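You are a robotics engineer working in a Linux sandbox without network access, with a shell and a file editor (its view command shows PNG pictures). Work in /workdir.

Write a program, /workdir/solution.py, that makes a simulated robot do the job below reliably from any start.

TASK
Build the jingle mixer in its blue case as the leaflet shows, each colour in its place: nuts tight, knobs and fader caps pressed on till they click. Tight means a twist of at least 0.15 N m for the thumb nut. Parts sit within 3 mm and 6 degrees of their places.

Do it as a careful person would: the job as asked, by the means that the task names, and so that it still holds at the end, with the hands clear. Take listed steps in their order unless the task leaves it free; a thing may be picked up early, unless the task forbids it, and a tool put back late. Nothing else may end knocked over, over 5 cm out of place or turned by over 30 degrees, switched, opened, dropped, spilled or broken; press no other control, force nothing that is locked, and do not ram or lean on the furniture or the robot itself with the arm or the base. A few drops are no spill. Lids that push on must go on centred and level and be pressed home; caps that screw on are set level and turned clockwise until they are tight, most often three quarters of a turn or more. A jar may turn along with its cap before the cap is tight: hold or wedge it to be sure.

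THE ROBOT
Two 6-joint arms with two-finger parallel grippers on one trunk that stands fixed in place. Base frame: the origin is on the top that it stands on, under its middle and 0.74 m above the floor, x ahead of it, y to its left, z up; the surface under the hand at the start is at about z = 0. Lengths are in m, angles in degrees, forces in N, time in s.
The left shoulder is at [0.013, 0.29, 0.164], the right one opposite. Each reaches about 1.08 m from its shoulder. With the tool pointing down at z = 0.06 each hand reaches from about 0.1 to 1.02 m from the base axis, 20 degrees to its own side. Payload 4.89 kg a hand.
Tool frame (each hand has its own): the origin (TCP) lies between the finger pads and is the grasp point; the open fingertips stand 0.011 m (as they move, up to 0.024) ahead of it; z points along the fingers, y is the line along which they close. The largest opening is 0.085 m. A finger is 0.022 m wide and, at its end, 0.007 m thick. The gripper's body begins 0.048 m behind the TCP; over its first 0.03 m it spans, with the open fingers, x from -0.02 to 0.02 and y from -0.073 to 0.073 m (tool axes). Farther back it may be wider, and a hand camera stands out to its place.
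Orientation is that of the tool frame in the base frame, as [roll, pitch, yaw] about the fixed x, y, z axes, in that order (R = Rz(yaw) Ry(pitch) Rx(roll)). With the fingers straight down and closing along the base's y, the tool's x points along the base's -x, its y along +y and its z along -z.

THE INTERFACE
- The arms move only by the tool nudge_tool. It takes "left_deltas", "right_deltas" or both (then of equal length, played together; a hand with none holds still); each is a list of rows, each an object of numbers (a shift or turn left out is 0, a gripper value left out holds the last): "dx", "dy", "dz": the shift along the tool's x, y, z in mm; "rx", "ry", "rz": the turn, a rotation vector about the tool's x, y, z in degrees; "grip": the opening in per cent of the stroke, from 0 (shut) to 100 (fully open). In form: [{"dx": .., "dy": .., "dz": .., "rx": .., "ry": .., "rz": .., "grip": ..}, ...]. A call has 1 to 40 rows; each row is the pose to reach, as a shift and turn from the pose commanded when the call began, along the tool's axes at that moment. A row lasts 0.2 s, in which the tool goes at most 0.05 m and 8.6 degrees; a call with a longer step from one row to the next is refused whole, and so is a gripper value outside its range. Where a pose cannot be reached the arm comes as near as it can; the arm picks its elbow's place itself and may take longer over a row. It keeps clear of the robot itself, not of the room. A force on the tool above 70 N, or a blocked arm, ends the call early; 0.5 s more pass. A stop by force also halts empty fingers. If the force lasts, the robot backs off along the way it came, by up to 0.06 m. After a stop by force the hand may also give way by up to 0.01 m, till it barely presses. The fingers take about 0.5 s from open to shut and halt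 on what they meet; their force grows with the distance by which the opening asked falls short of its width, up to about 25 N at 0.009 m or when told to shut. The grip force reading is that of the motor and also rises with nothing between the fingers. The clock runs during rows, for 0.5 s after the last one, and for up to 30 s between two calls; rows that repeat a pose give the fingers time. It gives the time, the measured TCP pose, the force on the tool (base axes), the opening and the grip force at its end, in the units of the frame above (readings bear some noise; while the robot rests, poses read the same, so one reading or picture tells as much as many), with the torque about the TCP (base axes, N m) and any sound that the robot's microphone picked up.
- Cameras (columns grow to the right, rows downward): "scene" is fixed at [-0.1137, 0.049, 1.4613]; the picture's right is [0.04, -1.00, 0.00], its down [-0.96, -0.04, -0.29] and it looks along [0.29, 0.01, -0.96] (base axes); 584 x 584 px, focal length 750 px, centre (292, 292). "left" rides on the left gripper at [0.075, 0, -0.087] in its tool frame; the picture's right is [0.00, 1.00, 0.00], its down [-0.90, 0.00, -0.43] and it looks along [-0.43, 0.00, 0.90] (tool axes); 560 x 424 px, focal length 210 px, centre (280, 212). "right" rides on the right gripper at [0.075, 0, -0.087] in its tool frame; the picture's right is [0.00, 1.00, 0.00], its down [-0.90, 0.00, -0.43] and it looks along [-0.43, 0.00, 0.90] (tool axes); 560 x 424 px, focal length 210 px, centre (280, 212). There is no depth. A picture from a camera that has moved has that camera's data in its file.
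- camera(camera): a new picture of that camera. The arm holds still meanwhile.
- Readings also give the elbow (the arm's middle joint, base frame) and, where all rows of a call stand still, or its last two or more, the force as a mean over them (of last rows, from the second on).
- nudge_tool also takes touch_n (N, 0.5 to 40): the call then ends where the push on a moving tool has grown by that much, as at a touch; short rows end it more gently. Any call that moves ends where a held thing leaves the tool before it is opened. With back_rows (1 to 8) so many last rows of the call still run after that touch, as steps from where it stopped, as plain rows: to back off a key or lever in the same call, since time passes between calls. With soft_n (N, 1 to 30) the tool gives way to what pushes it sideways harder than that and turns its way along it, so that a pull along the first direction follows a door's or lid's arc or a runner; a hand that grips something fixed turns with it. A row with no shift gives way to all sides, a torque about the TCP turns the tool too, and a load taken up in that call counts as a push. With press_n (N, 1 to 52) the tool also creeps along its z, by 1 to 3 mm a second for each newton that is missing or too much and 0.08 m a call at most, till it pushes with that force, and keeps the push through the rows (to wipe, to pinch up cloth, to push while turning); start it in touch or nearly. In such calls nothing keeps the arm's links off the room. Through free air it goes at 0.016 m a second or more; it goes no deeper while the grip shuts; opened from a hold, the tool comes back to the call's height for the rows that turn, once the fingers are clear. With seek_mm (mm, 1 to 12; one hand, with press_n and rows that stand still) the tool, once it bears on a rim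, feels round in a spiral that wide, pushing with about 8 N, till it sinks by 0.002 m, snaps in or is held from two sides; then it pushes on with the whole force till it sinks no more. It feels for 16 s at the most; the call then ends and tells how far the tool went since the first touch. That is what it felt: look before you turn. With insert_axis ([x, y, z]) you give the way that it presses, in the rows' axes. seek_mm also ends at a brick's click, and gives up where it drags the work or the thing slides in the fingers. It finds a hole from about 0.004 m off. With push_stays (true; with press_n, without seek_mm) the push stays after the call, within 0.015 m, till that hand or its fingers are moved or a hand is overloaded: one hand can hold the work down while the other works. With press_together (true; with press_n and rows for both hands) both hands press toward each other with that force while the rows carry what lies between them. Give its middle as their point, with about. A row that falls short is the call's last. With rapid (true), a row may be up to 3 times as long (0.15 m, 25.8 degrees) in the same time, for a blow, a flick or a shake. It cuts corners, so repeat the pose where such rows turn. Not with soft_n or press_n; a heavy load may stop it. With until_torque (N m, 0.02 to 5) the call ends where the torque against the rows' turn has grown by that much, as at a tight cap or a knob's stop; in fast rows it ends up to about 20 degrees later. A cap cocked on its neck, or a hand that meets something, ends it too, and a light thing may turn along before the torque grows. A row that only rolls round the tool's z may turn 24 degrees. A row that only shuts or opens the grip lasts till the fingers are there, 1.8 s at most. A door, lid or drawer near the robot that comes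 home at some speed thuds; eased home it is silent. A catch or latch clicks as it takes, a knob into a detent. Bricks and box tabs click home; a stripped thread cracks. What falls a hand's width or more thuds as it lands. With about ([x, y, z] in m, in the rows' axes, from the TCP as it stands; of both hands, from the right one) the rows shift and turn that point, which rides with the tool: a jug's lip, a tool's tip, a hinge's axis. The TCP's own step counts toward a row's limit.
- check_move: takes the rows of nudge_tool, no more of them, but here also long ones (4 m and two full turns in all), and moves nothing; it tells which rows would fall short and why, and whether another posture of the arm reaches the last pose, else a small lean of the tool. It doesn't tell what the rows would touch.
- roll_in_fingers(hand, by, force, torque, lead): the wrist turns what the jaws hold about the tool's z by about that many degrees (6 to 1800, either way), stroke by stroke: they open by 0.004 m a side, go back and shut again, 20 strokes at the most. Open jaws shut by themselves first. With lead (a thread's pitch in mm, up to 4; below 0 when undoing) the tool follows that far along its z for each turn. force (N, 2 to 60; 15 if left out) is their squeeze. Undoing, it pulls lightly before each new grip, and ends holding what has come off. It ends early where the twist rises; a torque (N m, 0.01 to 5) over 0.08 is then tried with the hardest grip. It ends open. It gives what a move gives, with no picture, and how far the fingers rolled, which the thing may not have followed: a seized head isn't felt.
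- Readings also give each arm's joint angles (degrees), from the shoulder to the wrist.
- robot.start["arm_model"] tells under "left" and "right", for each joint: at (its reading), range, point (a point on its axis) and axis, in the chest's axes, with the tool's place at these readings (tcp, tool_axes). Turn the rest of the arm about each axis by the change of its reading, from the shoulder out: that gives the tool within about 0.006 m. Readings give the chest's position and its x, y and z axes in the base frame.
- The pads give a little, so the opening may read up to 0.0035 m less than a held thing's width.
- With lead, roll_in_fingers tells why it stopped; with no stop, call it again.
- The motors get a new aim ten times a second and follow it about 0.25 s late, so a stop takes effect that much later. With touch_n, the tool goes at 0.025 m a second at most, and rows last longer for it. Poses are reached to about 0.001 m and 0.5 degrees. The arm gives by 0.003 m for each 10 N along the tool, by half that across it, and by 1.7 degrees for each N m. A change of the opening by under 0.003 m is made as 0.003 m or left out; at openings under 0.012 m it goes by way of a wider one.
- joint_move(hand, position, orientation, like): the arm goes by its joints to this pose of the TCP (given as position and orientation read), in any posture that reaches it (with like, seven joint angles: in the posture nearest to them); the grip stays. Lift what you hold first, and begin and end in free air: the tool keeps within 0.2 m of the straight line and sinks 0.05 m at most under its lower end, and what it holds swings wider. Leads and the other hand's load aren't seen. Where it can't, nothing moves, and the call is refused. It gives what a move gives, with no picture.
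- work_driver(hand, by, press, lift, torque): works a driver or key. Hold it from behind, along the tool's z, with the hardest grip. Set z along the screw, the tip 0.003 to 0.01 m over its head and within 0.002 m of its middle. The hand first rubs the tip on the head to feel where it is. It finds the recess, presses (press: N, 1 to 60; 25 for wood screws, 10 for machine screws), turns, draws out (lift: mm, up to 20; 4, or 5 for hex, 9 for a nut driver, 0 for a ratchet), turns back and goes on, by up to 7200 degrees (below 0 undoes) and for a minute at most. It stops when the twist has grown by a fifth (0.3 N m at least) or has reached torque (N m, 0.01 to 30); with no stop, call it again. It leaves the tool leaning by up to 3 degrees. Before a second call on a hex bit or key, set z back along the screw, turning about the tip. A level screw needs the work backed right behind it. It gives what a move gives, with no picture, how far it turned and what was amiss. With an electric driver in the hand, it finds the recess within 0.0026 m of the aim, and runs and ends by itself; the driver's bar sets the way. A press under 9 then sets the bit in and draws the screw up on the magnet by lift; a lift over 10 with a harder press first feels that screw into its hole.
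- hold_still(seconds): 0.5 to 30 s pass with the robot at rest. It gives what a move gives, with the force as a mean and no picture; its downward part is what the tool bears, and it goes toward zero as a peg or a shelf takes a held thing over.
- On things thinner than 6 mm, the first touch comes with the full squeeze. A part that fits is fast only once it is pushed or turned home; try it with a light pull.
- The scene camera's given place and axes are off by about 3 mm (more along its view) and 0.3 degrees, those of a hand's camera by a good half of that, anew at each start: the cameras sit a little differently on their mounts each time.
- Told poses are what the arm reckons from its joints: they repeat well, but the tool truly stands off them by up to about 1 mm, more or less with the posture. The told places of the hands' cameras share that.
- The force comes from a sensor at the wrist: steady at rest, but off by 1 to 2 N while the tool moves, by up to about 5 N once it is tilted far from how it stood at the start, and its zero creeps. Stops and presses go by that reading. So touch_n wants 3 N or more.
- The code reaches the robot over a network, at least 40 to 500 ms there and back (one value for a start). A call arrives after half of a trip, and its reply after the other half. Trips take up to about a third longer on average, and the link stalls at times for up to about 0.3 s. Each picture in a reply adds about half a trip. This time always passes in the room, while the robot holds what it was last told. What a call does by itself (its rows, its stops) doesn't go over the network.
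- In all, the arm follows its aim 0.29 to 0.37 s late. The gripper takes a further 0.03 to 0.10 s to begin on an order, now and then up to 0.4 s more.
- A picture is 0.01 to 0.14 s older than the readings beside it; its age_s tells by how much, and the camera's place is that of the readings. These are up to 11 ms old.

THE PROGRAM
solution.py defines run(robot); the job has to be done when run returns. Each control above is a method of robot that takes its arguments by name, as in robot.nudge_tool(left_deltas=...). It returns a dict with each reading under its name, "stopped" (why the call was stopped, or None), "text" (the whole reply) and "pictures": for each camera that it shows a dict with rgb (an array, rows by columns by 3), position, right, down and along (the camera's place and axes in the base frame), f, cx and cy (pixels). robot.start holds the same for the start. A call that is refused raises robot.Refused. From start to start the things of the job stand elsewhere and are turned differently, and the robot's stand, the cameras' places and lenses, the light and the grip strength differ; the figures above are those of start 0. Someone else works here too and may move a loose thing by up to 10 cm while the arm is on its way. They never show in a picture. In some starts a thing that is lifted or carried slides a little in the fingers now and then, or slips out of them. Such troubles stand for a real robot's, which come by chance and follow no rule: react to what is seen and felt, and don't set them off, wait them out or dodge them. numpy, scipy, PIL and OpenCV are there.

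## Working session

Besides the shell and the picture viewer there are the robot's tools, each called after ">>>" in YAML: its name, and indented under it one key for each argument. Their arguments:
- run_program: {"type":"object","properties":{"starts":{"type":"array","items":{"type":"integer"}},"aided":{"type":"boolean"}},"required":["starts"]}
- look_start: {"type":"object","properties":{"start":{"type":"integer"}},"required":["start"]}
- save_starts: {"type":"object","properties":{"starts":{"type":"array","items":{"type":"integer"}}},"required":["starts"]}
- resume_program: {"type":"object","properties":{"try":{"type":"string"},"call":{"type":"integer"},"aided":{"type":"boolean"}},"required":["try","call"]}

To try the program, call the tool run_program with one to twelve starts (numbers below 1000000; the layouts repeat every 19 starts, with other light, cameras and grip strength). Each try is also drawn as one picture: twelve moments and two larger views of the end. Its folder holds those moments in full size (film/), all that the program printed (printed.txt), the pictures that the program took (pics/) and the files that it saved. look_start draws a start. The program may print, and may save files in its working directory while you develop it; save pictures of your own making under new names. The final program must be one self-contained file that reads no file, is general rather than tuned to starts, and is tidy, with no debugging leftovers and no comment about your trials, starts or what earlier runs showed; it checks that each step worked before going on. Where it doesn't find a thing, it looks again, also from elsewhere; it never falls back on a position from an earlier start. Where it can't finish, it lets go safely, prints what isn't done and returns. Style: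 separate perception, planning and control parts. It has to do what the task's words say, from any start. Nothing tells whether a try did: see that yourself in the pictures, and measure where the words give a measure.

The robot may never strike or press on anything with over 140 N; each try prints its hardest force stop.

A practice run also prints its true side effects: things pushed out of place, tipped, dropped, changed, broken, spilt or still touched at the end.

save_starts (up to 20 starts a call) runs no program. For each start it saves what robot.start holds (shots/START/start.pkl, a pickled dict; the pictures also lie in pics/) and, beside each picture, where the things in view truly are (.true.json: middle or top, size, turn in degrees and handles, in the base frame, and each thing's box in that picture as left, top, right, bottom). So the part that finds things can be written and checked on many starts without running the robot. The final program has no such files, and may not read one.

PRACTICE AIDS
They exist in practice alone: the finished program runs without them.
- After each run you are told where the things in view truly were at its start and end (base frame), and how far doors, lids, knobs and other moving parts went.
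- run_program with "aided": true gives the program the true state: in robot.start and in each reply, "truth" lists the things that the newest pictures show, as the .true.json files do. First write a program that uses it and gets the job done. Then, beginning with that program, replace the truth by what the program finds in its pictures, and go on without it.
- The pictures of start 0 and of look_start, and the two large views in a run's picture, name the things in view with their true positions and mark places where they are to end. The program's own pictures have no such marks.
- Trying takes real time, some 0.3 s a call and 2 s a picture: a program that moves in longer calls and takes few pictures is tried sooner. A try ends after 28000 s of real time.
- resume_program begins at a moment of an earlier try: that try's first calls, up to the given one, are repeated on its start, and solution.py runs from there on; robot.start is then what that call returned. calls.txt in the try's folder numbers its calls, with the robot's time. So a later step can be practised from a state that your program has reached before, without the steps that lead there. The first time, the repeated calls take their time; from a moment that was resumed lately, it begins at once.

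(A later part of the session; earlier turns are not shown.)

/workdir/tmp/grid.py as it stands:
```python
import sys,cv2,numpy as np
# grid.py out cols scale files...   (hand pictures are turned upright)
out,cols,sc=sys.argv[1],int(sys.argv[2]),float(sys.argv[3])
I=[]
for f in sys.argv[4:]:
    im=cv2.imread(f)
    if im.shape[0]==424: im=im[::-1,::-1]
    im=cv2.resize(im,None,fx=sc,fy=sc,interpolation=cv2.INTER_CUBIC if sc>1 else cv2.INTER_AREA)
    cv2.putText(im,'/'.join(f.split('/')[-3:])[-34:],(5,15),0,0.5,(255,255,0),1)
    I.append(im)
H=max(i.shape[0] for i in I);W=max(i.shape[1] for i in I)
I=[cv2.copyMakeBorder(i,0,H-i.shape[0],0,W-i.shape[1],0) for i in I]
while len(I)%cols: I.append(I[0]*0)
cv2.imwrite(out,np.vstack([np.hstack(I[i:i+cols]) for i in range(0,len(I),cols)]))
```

>>> run_program:
  starts: [10,11,12,13,14,15,16,17,18,19]
  aided: true

```text
start 10: the program ran to its end; ended at 35 s after 23 calls; force stops 0; side effects: none; picture: runs/009_start10/film.png
truly, at the start (base frame, m): circuit board middle [0.265, 0.425, 0.032], turned -90.0 degrees; front panel middle [0.46, 0.425, 0.029], turned -90.0 degrees; green jingle pad middle [0.398, -0.184, 0.015], turned -50.0 degrees; orange jingle pad middle [0.401, -0.105, 0.015], turned -162.0 degrees; purple jingle pad middle [0.385, -0.286, 0.015], turned -90.0 degrees; white jingle pad middle [0.462, -0.269, 0.011], turned -146.0 degrees; thumb nut middle [0.325, -0.094, 0.011], turned -90.0 degrees; thumb nut middle [0.325, -0.158, 0.011], turned -90.0 degrees; thumb nut middle [0.335, -0.232, 0.011], turned -74.0 degrees; thumb nut middle [0.325, -0.286, 0.011], turned -90.0 degrees; red knob middle [0.268, -0.09, 0.014], turned -90.0 degrees; red knob middle [0.285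, -0.234, 0.014], turned -161.0 degrees; blue knob middle [0.268, -0.19, 0.014], turned -90.0 degrees; blue knob middle [0.23, -0.099, 0.014], turned 171.0 degrees; yellow knob middle [0.268, -0.14, 0.014], turned -90.0 degrees; yellow knob middle [0.268, -0.29, 0.014], turned -90.0 degrees
truly, at the end (base frame, m): circuit board middle [0.265, 0.425, 0.032], turned -90.0 degrees; front panel middle [0.46, 0.425, 0.029], turned -90.0 degrees; green jingle pad middle [0.398, -0.184, 0.015], turned -50.0 degrees; orange jingle pad middle [0.401, -0.105, 0.015], turned -162.0 degrees; purple jingle pad middle [0.385, -0.286, 0.015], turned -90.0 degrees; white jingle pad middle [0.462, -0.269, 0.011], turned -146.0 degrees; thumb nut middle [0.325, -0.094, 0.011], turned -90.0 degrees; thumb nut middle [0.325, -0.158, 0.011], turned -90.0 degrees; thumb nut middle [0.335, -0.232, 0.011], turned -74.0 degrees; thumb nut middle [0.325, -0.286, 0.011], turned -90.0 degrees; red knob middle [0.268, -0.09, 0.014], turned -90.0 degrees; red knob middle [0.285, -0.234, 0.014], turned -161.0 degrees; blue knob middle [0.268, -0.19, 0.014], turned -90.0 degrees; blue knob middle [0.23, -0.099, 0.014], turned 171.0 degrees; yellow knob middle [0.268, -0.14, 0.014], turned -90.0 degrees; yellow knob middle [0.268, -0.29, 0.014], turned -90.0 degrees
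33.3

start 11: the program ran to its end; ended at 34 s after 23 calls; force stops 0; side effects: none; picture: runs/009_start11/film.png
truly, at the start (base frame, m): circuit board middle [0.347, 0.402, 0.032], turned -92.0 degrees; front panel middle [0.594, 0.384, 0.029], turned 59.0 degrees; green jingle pad middle [0.503, -0.32, 0.011], turned -156.0 degrees; orange jingle pad middle [0.375, -0.144, 0.015], turned 137.0 degrees; purple jingle pad middle [0.435, -0.336, 0.015], turned -90.0 degrees; white jingle pad middle [0.373, -0.275, 0.015], turned 160.0 degrees; thumb nut middle [0.456, -0.088, 0.007], turned 51.0 degrees; thumb nut middle [0.431, -0.15, 0.011], turned -18.0 degrees; thumb nut middle [0.384, -0.2, 0.011], turned -118.0 degrees; thumb nut middle [0.375, -0.336, 0.011], turned -90.0 degrees; red knob middle [0.42, -0.287, 0.014], turned 154.0 degrees; red knob middle [0.318, -0.29, 0.014], turned -90.0 degrees; blue knob middle [0.322, -0.143, 0.014], turned 144.0 degrees; blue knob middle [0.175, -0.143, 0.01], turned -123.0 degrees; yellow knob middle [0.457, -0.227, 0.014], turned -106.0 degrees; yellow knob middle [0.318, -0.34, 0.014], turned -90.0 degrees
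truly, at the end (base frame, m): circuit board middle [0.347, 0.402, 0.032], turned -92.0 degrees; front panel middle [0.594, 0.384, 0.029], turned 59.0 degrees; green jingle pad middle [0.503, -0.32, 0.011], turned -156.0 degrees; orange jingle pad middle [0.375, -0.144, 0.015], turned 137.0 degrees; purple jingle pad middle [0.435, -0.336, 0.015], turned -90.0 degrees; white jingle pad middle [0.373, -0.275, 0.015], turned 160.0 degrees; thumb nut middle [0.456, -0.088, 0.007], turned 51.0 degrees; thumb nut middle [0.431, -0.15, 0.011], turned -18.0 degrees; thumb nut middle [0.384, -0.2, 0.011], turned -118.0 degrees; thumb nut middle [0.375, -0.336, 0.011], turned -90.0 degrees; red knob middle [0.42, -0.287, 0.014], turned 154.0 degrees; red knob middle [0.318, -0.29, 0.014], turned -90.0 degrees; blue knob middle [0.322, -0.143, 0.014], turned 144.0 degrees; blue knob middle [0.175, -0.143, 0.01], turned -123.0 degrees; yellow knob middle [0.457, -0.227, 0.014], turned -106.0 degrees; yellow knob middle [0.318, -0.34, 0.014], turned -90.0 degrees
26.9

start 12: the program ran to its end; ended at 29 s after 23 calls; force stops 0; side effects: none; picture: runs/009_start12/film.png
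truly, at the start (base frame, m): circuit board middle [0.275, 0.38, 0.032], turned -88.0 degrees; front panel middle [0.47, 0.385, 0.029], turned -88.0 degrees; green jingle pad middle [0.37, -0.274, 0.015], turned -99.0 degrees; orange jingle pad middle [0.385, -0.144, 0.015], turned -90.0 degrees; purple jingle pad middle [0.385, -0.336, 0.015], turned -90.0 degrees; white jingle pad middle [0.462, -0.267, 0.011], turned 122.0 degrees; thumb nut middle [0.319, -0.156, 0.011], turned 90.0 degrees; thumb nut middle [0.316, -0.199, 0.011], turned -138.0 degrees; thumb nut middle [0.325, -0.272, 0.011], turned -90.0 degrees; thumb nut middle [0.325, -0.336, 0.011], turned -90.0 degrees; red knob middle [0.461, -0.317, 0.01], turned 153.0 degrees; red knob middle [0.372, -0.216, 0.014], turned 150.0 degrees; blue knob middle [0.268, -0.24, 0.014], turned -90.0 degrees; blue knob middle [0.229, -0.122, 0.014], turned -34.0 degrees; yellow knob middle [0.268, -0.19, 0.014], turned -90.0 degrees; yellow knob middle [0.268, -0.34, 0.014], turned -90.0 degrees
truly, at the end (base frame, m): circuit board middle [0.275, 0.38, 0.032], turned -88.0 degrees; front panel middle [0.47, 0.385, 0.029], turned -88.0 degrees; green jingle pad middle [0.37, -0.274, 0.015], turned -99.0 degrees; orange jingle pad middle [0.385, -0.144, 0.015], turned -90.0 degrees; purple jingle pad middle [0.385, -0.336, 0.015], turned -90.0 degrees; white jingle pad middle [0.462, -0.267, 0.011], turned 122.0 degrees; thumb nut middle [0.319, -0.156, 0.011], turned 90.0 degrees; thumb nut middle [0.316, -0.199, 0.011], turned -138.0 degrees; thumb nut middle [0.325, -0.272, 0.011], turned -90.0 degrees; thumb nut middle [0.325, -0.336, 0.011], turned -90.0 degrees; red knob middle [0.461, -0.317,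 0.01], turned 153.0 degrees; red knob middle [0.372, -0.216, 0.014], turned 150.0 degrees; blue knob middle [0.268, -0.24, 0.014], turned -90.0 degrees; blue knob middle [0.229, -0.122, 0.014], turned -34.0 degrees; yellow knob middle [0.268, -0.19, 0.014], turned -90.0 degrees; yellow knob middle [0.268, -0.34, 0.014], turned -90.0 degrees
18.7

start 13: the program ran to its end; ended at 30 s after 23 calls; force stops 0; side effects: none; picture: runs/009_start13/film.png
truly, at the start (base frame, m): circuit board middle [0.315, 0.425, 0.032], turned -90.0 degrees; front panel middle [0.51, 0.425, 0.029], turned -90.0 degrees; green jingle pad middle [0.435, -0.222, 0.015], turned -90.0 degrees; orange jingle pad middle [0.323, -0.19, 0.015], turned -94.0 degrees; purple jingle pad middle [0.435, -0.286, 0.015], turned -90.0 degrees; white jingle pad middle [0.435, -0.158, 0.015], turned -90.0 degrees; thumb nut middle [0.375, -0.094, 0.011], turned -90.0 degrees; thumb nut middle [0.418, -0.082, 0.011], turned -8.0 degrees; thumb nut middle [0.385, -0.191, 0.011], turned -139.0 degrees; thumb nut middle [0.375, -0.286, 0.011], turned -90.0 degrees; red knob middle [0.318, -0.09, 0.014], turned -90.0 degrees; red knob middle [0.318, -0.24, 0.014], turned -90.0 degrees; blue knob middle [0.485, -0.236, 0.01], turned -30.0 degrees; blue knob middle [0.242, -0.067, 0.014], turned -67.0 degrees; yellow knob middle [0.365, -0.141, 0.014], turned -121.0 degrees; yellow knob middle [0.318, -0.29, 0.014], turned -90.0 degrees
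truly, at the end (base frame, m): circuit board middle [0.315, 0.425, 0.032], turned -90.0 degrees; front panel middle [0.51, 0.425, 0.029], turned -90.0 degrees; green jingle pad middle [0.435, -0.222, 0.015], turned -90.0 degrees; orange jingle pad middle [0.323, -0.19, 0.015], turned -94.0 degrees; purple jingle pad middle [0.435, -0.286, 0.015], turned -90.0 degrees; white jingle pad middle [0.435, -0.158, 0.015], turned -90.0 degrees; thumb nut middle [0.375, -0.094, 0.011], turned -90.0 degrees; thumb nut middle [0.418, -0.082, 0.011], turned -8.0 degrees; thumb nut middle [0.385, -0.191, 0.011], turned -139.0 degrees; thumb nut middle [0.375, -0.286, 0.011], turned -90.0 degrees; red knob middle [0.318, -0.09, 0.014], turned -90.0 degrees; red knob middle [0.318, -0.24, 0.014], turned -90.0 degrees; blue knob middle [0.485, -0.236, 0.01], turned -30.0 degrees; blue knob middle [0.242, -0.067, 0.014], turned -67.0 degrees; yellow knob middle [0.365, -0.141, 0.014], turned -121.0 degrees; yellow knob middle [0.318, -0.29, 0.014], turned -90.0 degrees
24.1

start 14: the program ran to its end; ended at 28 s after 23 calls; force stops 0; side effects: none; picture: runs/009_start14/film.png
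truly, at the start (base frame, m): circuit board middle [0.265, 0.325, 0.032], turned -90.0 degrees; front panel middle [0.523, 0.324, 0.029], turned -47.0 degrees; green jingle pad middle [0.461, -0.312, 0.011], turned -104.0 degrees; orange jingle pad middle [0.385, -0.194, 0.015], turned -90.0 degrees; purple jingle pad middle [0.385, -0.386, 0.015], turned -90.0 degrees; white jingle pad middle [0.394, -0.256, 0.015], turned 109.0 degrees; thumb nut middle [0.325, -0.194, 0.011], turned -90.0 degrees; thumb nut middle [0.338, -0.271, 0.011], turned 175.0 degrees; thumb nut middle [0.325, -0.322, 0.011], turned -90.0 degrees; thumb nut middle [0.325, -0.386, 0.011], turned -90.0 degrees; red knob middle [0.268, -0.19, 0.014], turned -90.0 degrees; red knob middle [0.363, -0.344, 0.014], turned 157.0 degrees; blue knob middle [0.268, -0.29, 0.014], turned -90.0 degrees; blue knob middle [0.191, -0.169, 0.014], turned 73.0 degrees; yellow knob middle [0.297, -0.252, 0.014], turned -156.0 degrees; yellow knob middle [0.268, -0.39, 0.014], turned -90.0 degrees
truly, at the end (base frame, m): circuit board middle [0.265, 0.325, 0.032], turned -90.0 degrees; front panel middle [0.523, 0.324, 0.029], turned -47.0 degrees; green jingle pad middle [0.461, -0.312, 0.011], turned -104.0 degrees; orange jingle pad middle [0.385, -0.194, 0.015], turned -90.0 degrees; purple jingle pad middle [0.385, -0.386, 0.015], turned -90.0 degrees; white jingle pad middle [0.394, -0.256, 0.015], turned 109.0 degrees; thumb nut middle [0.325, -0.194, 0.011], turned -90.0 degrees; thumb nut middle [0.338, -0.271, 0.011], turned 175.0 degrees; thumb nut middle [0.325, -0.322, 0.011], turned -90.0 degrees; thumb nut middle [0.325, -0.386, 0.011], turned -90.0 degrees; red knob middle [0.268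, -0.19, 0.014], turned -90.0 degrees; red knob middle [0.363, -0.344, 0.014], turned 157.0 degrees; blue knob middle [0.268, -0.29, 0.014], turned -90.0 degrees; blue knob middle [0.191, -0.169, 0.014], turned 73.0 degrees; yellow knob middle [0.297, -0.252, 0.014], turned -156.0 degrees; yellow knob middle [0.268, -0.39, 0.014], turned -90.0 degrees
28.4

start 15: the program ran to its end; ended at 30 s after 23 calls; force stops 0; side effects: none; picture: runs/009_start15/film.png
truly, at the start (base frame, m): circuit board middle [0.258, 0.451, 0.032], turned -93.0 degrees; front panel middle [0.509, 0.428, 0.029], turned -177.0 degrees; green jingle pad middle [0.414, -0.272, 0.011], turned -9.0 degrees; orange jingle pad middle [0.22, -0.216, 0.015], turned 24.0 degrees; purple jingle pad middle [0.335, -0.286, 0.015], turned -90.0 degrees; white jingle pad middle [0.345, -0.127, 0.015], turned 86.0 degrees; thumb nut middle [0.275, -0.094, 0.011], turned -90.0 degrees; thumb nut middle [0.375, -0.041, 0.007], turned -123.0 degrees; thumb nut middle [0.275, -0.222, 0.011], turned -90.0 degrees; thumb nut middle [0.275, -0.286, 0.011], turned -90.0 degrees; red knob middle [0.23, -0.069, 0.014], turned 156.0 degrees; red knob middle [0.405, -0.224, 0.01], turned -75.0 degrees; blue knob middle [0.327, -0.205, 0.014], turned -180.0 degrees; yellow knob middle [0.218, -0.14, 0.014], turned -90.0 degrees; mixer leaflet middle [0.51, 0.03, 0.133], turned -90.0 degrees; mixer case middle [0.22, 0.11, 0.023], turned -90.0 degrees
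truly, at the end (base frame, m): circuit board middle [0.258, 0.451, 0.032], turned -93.0 degrees; front panel middle [0.509, 0.428, 0.029], turned -177.0 degrees; green jingle pad middle [0.414, -0.272, 0.011], turned -9.0 degrees; orange jingle pad middle [0.22, -0.216, 0.015], turned 24.0 degrees; purple jingle pad middle [0.335, -0.286, 0.015], turned -90.0 degrees; white jingle pad middle [0.345, -0.127, 0.015], turned 86.0 degrees; thumb nut middle [0.275, -0.094, 0.011], turned -90.0 degrees; thumb nut middle [0.375, -0.041, 0.007], turned -123.0 degrees; thumb nut middle [0.275, -0.222, 0.011], turned -90.0 degrees; thumb nut middle [0.275, -0.286, 0.011], turned -90.0 degrees; red knob middle [0.23, -0.069, 0.014], turned 156.0 degrees; red knob middle [0.405, -0.224, 0.01], turned -75.0 degrees; blue knob middle [0.327, -0.205, 0.014], turned -180.0 degrees; blue knob middle [-0.032, -0.094, 0.01], turned 0.0 degrees; yellow knob middle [0.218, -0.14, 0.014], turned -90.0 degrees; yellow knob middle [0.218, -0.29, 0.014], turned -90.0 degrees
21.5

start 16: the program ran to its end; ended at 40 s after 23 calls; force stops 0; side effects: none; picture: runs/009_start16/film.png
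truly, at the start (base frame, m): circuit board middle [0.265, 0.375, 0.032], turned -90.0 degrees; front panel middle [0.519, 0.364, 0.029], turned 128.0 degrees; green jingle pad middle [0.4, -0.258, 0.015], turned -151.0 degrees; orange jingle pad middle [0.38, -0.129, 0.015], turned -99.0 degrees; purple jingle pad middle [0.385, -0.336, 0.015], turned -90.0 degrees; white jingle pad middle [0.386, -0.19, 0.015], turned 82.0 degrees; thumb nut middle [0.323, -0.186, 0.011], turned 147.0 degrees; thumb nut middle [0.283, -0.137, 0.011], turned 11.0 degrees; thumb nut middle [0.338, -0.244, 0.011], turned 67.0 degrees; thumb nut middle [0.325, -0.336, 0.011], turned -90.0 degrees; red knob middle [0.458, -0.279, 0.01], turned 164.0 degrees; red knob middle [0.268, -0.29, 0.014], turned -90.0 degrees; blue knob middle [0.268, -0.24, 0.014], turned -90.0 degrees; yellow knob middle [0.274, -0.181, 0.014], turned -143.0 degrees; yellow knob middle [0.268, -0.34, 0.014], turned -90.0 degrees; mixer leaflet middle [0.565, -0.027, 0.133], turned -87.0 degrees
truly, at the end (base frame, m): circuit board middle [0.265, 0.375, 0.032], turned -90.0 degrees; front panel middle [0.519, 0.364, 0.029], turned 128.0 degrees; green jingle pad middle [0.4, -0.258, 0.015], turned -151.0 degrees; orange jingle pad middle [0.38, -0.129, 0.015], turned -99.0 degrees; purple jingle pad middle [0.385, -0.336, 0.015], turned -90.0 degrees; white jingle pad middle [0.386, -0.19, 0.015], turned 82.0 degrees; thumb nut middle [0.323, -0.186, 0.011], turned 147.0 degrees; thumb nut middle [0.283, -0.137, 0.011], turned 11.0 degrees; thumb nut middle [0.338, -0.244, 0.011], turned 67.0 degrees; red knob middle [0.458, -0.279, 0.01], turned 164.0 degrees; red knob middle [0.268, -0.29, 0.014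], turned -90.0 degrees; blue knob middle [0.268, -0.24, 0.014], turned -90.0 degrees; blue knob middle [0.082, -0.166, 0.01], turned -72.0 degrees; yellow knob middle [0.274, -0.181, 0.014], turned -143.0 degrees; red fader cap middle [0.078, -0.268, 0.008], turned 86.0 degrees; blue fader cap middle [0.159, -0.118, 0.008], turned 81.0 degrees
17.5

start 17: the program ran to its end; ended at 28 s after 23 calls; force stops 0; side effects: none; picture: runs/009_start17/film.png
truly, at the start (base frame, m): circuit board middle [0.321, 0.399, 0.032], turned -92.0 degrees; front panel middle [0.589, 0.382, 0.029], turned -113.0 degrees; green jingle pad middle [0.428, -0.288, 0.015], turned 174.0 degrees; orange jingle pad middle [0.435, -0.144, 0.015], turned -90.0 degrees; purple jingle pad middle [0.435, -0.336, 0.015], turned -90.0 degrees; white jingle pad middle [0.435, -0.208, 0.015], turned -90.0 degrees; thumb nut middle [0.379, -0.183, 0.011], turned 140.0 degrees; thumb nut middle [0.515, -0.315, 0.007], turned -116.0 degrees; thumb nut middle [0.366, -0.256, 0.011], turned -64.0 degrees; thumb nut middle [0.375, -0.336, 0.011], turned -90.0 degrees; red knob middle [0.318, -0.14, 0.014], turned -90.0 degrees; red knob middle [0.318, -0.29, 0.014], turned -90.0 degrees; blue knob middle [0.318, -0.24, 0.014], turned -90.0 degrees; blue knob middle [0.266, -0.188, 0.014], turned 119.0 degrees; yellow knob middle [0.318, -0.19, 0.014], turned -90.0 degrees; yellow knob middle [0.318, -0.34, 0.014], turned -90.0 degrees
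truly, at the end (base frame, m): circuit board middle [0.321, 0.399, 0.032], turned -92.0 degrees; front panel middle [0.589, 0.382, 0.029], turned -113.0 degrees; green jingle pad middle [0.428, -0.288, 0.015], turned 174.0 degrees; orange jingle pad middle [0.435, -0.144, 0.015], turned -90.0 degrees; purple jingle pad middle [0.435, -0.336, 0.015], turned -90.0 degrees; white jingle pad middle [0.435, -0.208, 0.015], turned -90.0 degrees; thumb nut middle [0.379, -0.183, 0.011], turned 140.0 degrees; thumb nut middle [0.515, -0.315, 0.007], turned -116.0 degrees; thumb nut middle [0.366, -0.256, 0.011], turned -64.0 degrees; thumb nut middle [0.375, -0.336, 0.011], turned -90.0 degrees; red knob middle [0.318, -0.14, 0.014], turned -90.0 degrees; red knob middle [0.318, -0.29, 0.014], turned -90.0 degrees; blue knob middle [0.318, -0.24, 0.014], turned -90.0 degrees; blue knob middle [0.266, -0.188, 0.014], turned 119.0 degrees; yellow knob middle [0.318, -0.19, 0.014], turned -90.0 degrees; yellow knob middle [0.318, -0.34, 0.014], turned -90.0 degrees
35.6

start 18: the program ran to its end; ended at 36 s after 23 calls; force stops 0; side effects: none; picture: runs/009_start18/film.png
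truly, at the start (base frame, m): circuit board middle [0.271, 0.382, 0.032], turned -91.0 degrees; front panel middle [0.553, 0.383, 0.027], turned -106.0 degrees; green jingle pad middle [0.373, -0.26, 0.015], turned -167.0 degrees; orange jingle pad middle [0.385, -0.144, 0.015], turned -90.0 degrees; purple jingle pad middle [0.385, -0.336, 0.015], turned -90.0 degrees; white jingle pad middle [0.403, -0.082, 0.011], turned -9.0 degrees; thumb nut middle [0.303, -0.121, 0.011], turned 14.0 degrees; thumb nut middle [0.387, -0.189, 0.011], turned 163.0 degrees; thumb nut middle [0.325, -0.272, 0.011], turned -90.0 degrees; thumb nut middle [0.325, -0.336, 0.011], turned -90.0 degrees; red knob middle [0.458, -0.273, 0.01], turned 137.0 degrees; red knob middle [0.274, -0.304, 0.014], turned 157.0 degrees; blue knob middle [0.268, -0.24, 0.014], turned -90.0 degrees; yellow knob middle [0.316, -0.221, 0.014], turned 105.0 degrees; yellow knob middle [0.268, -0.34, 0.014], turned -90.0 degrees; red fader cap middle [0.214, -0.299, 0.012], turned -106.0 degrees
truly, at the end (base frame, m): circuit board middle [0.271, 0.382, 0.032], turned -91.0 degrees; front panel middle [0.553, 0.383, 0.027], turned -106.0 degrees; green jingle pad middle [0.373, -0.26, 0.015], turned -167.0 degrees; orange jingle pad middle [0.385, -0.144, 0.015], turned -90.0 degrees; purple jingle pad middle [0.385, -0.336, 0.015], turned -90.0 degrees; white jingle pad middle [0.403, -0.082, 0.011], turned -9.0 degrees; thumb nut middle [0.303, -0.121, 0.011], turned 14.0 degrees; thumb nut middle [0.387, -0.189, 0.011], turned 163.0 degrees; thumb nut middle [0.325, -0.272, 0.011], turned -90.0 degrees; thumb nut middle [0.325, -0.336, 0.011], turned -90.0 degrees; red knob middle [0.458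, -0.273, 0.01], turned 137.0 degrees; red knob middle [0.274, -0.304, 0.014], turned 157.0 degrees; blue knob middle [0.268, -0.24, 0.014], turned -90.0 degrees; blue knob middle [0.124, -0.096, 0.01], turned -83.0 degrees; yellow knob middle [0.316, -0.221, 0.014], turned 105.0 degrees; yellow knob middle [0.268, -0.34, 0.014], turned -90.0 degrees
26.0

start 19: the program ran to its end; ended at 33 s after 23 calls; force stops 0; side effects: none; picture: runs/009_start19/film.png
truly, at the start (base frame, m): circuit board middle [0.265, 0.425, 0.032], turned -90.0 degrees; front panel middle [0.522, 0.444, 0.029], turned 133.0 degrees; green jingle pad middle [0.371, -0.208, 0.015], turned -90.0 degrees; orange jingle pad middle [0.371, -0.08, 0.015], turned -90.0 degrees; purple jingle pad middle [0.371, -0.272, 0.015], turned -90.0 degrees; white jingle pad middle [0.371, -0.144, 0.015], turned -90.0 degrees; thumb nut middle [0.311, -0.08, 0.011], turned -90.0 degrees; thumb nut middle [0.311, -0.144, 0.011], turned -90.0 degrees; thumb nut middle [0.434, -0.179, 0.007], turned -92.0 degrees; thumb nut middle [0.311, -0.272, 0.011], turned -90.0 degrees; red knob middle [0.265, -0.101, 0.014], turned -126.0 degrees; red knob middle [0.454, -0.237, 0.01], turned -6.0 degrees; blue knob middle [0.275, -0.192, 0.014], turned 16.0 degrees; yellow knob middle [0.268, -0.235, 0.014], turned -116.0 degrees; yellow knob middle [0.254, -0.276, 0.014], turned -90.0 degrees; blue fader cap middle [0.103, -0.042, 0.008], turned 42.0 degrees
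truly, at the end (base frame, m): circuit board middle [0.265, 0.425, 0.032], turned -90.0 degrees; front panel middle [0.522, 0.444, 0.029], turned 133.0 degrees; green jingle pad middle [0.371, -0.208, 0.015], turned -90.0 degrees; orange jingle pad middle [0.371, -0.08, 0.015], turned -90.0 degrees; purple jingle pad middle [0.371, -0.272, 0.015], turned -90.0 degrees; white jingle pad middle [0.371, -0.144, 0.015], turned -90.0 degrees; thumb nut middle [0.311, -0.08, 0.011], turned -90.0 degrees; thumb nut middle [0.311, -0.144, 0.011], turned -90.0 degrees; thumb nut middle [0.434, -0.179, 0.007], turned -92.0 degrees; thumb nut middle [0.311, -0.272, 0.011], turned -90.0 degrees; red knob middle [0.265, -0.101, 0.014], turned -126.0 degrees; red knob middle [0.454, -0.237, 0.01], turned -6.0 degrees; blue knob middle [0.275, -0.192, 0.014], turned 16.0 degrees; blue knob middle [0.111, -0.119, 0.01], turned 51.0 degrees; yellow knob middle [0.268, -0.235, 0.014], turned -116.0 degrees; yellow knob middle [0.254, -0.276, 0.014], turned -90.0 degrees
18.6
```

```bash
cd /workdir; python3 tmp/grid.py tmp/a.png 5 0.68 runs/008_start?/L2.png runs/009_start??/L2.png
```

```text
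(no output)
```

View /workdir/tmp/a.png

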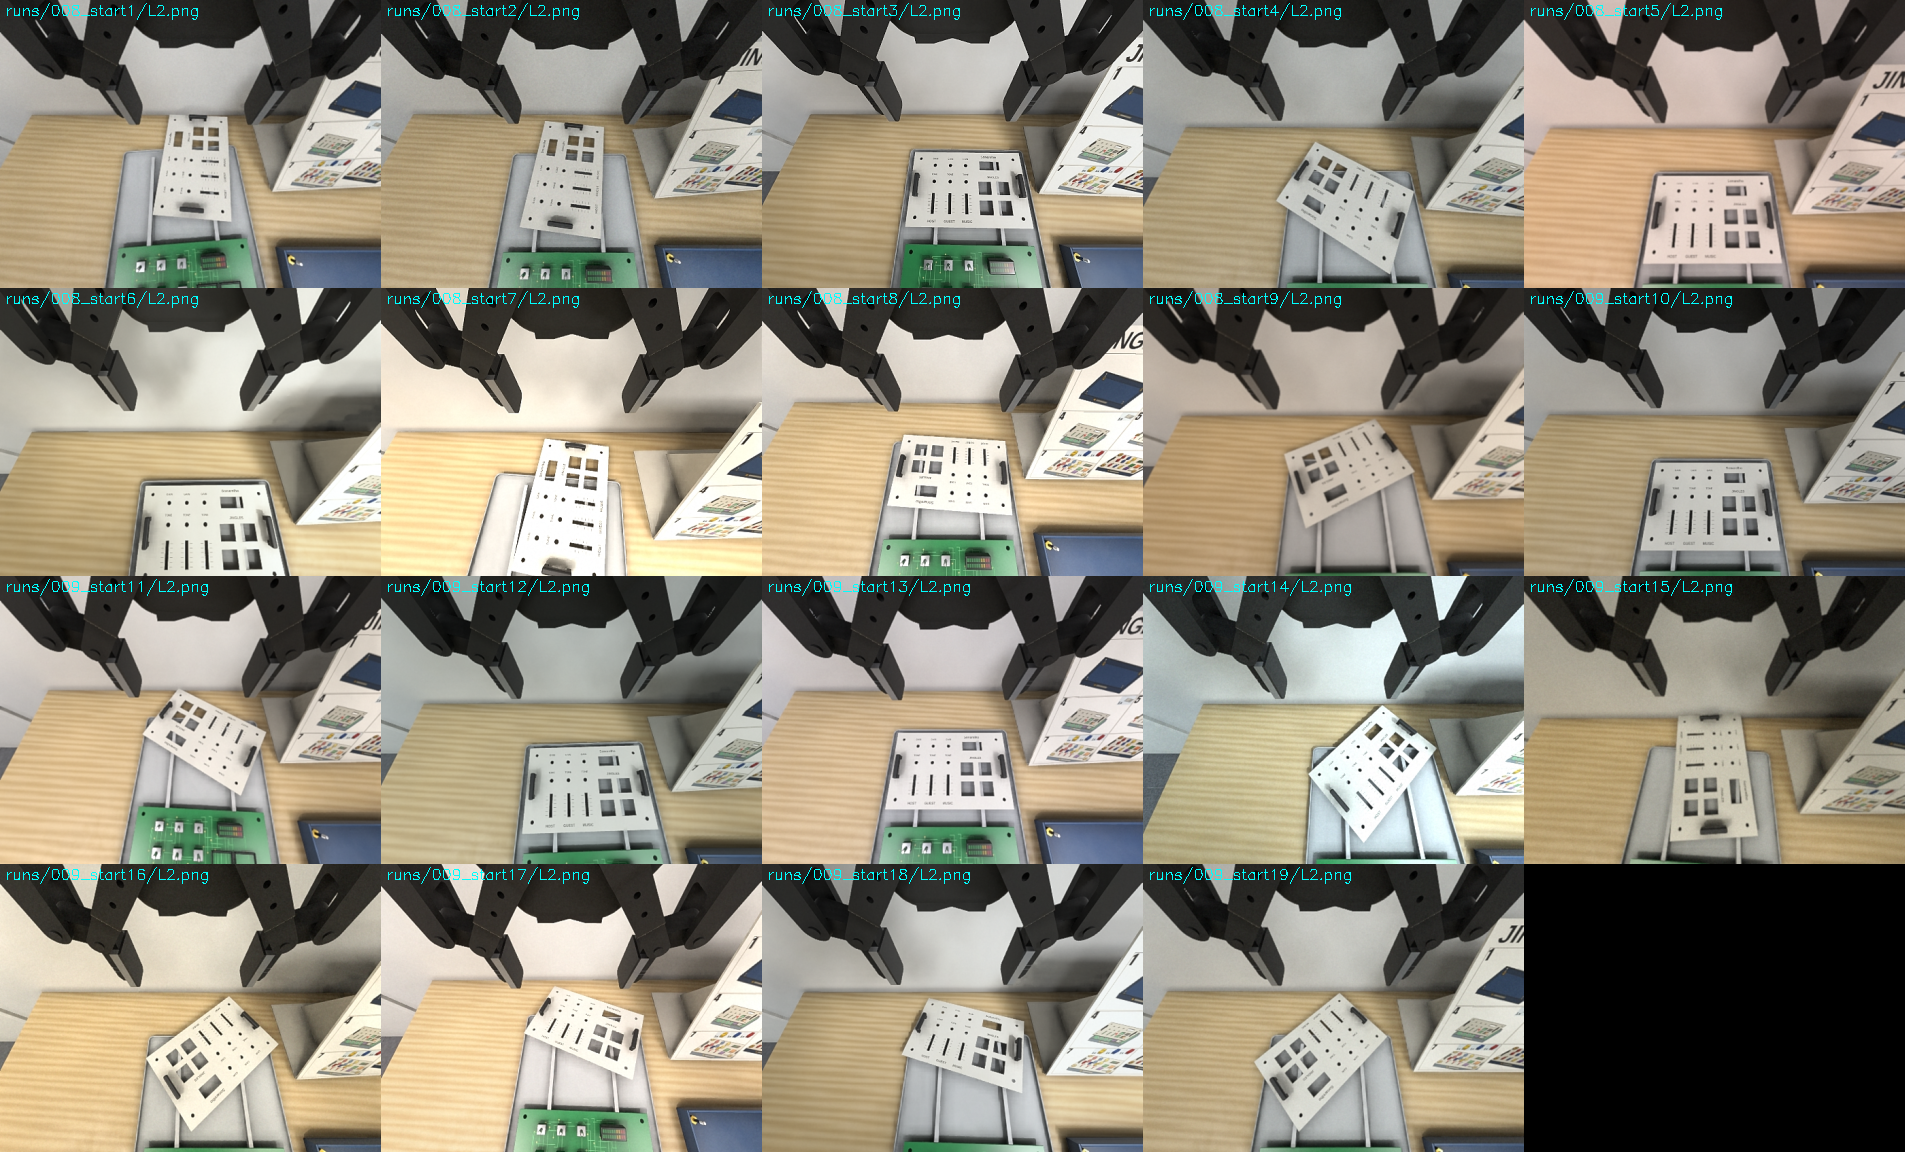

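```bash
cd /workdir; mkdir -p survey; for s in $(seq 1 19); do ln -sfn $(ls -d /workdir/runs/00[89]_start$s) survey/$s; done; python3 tmp/grid.py tmp/a.png 4 0.8 survey/{5,7,14}/{R0,R1,R2,R4}.png
```

```text
(no output)
```

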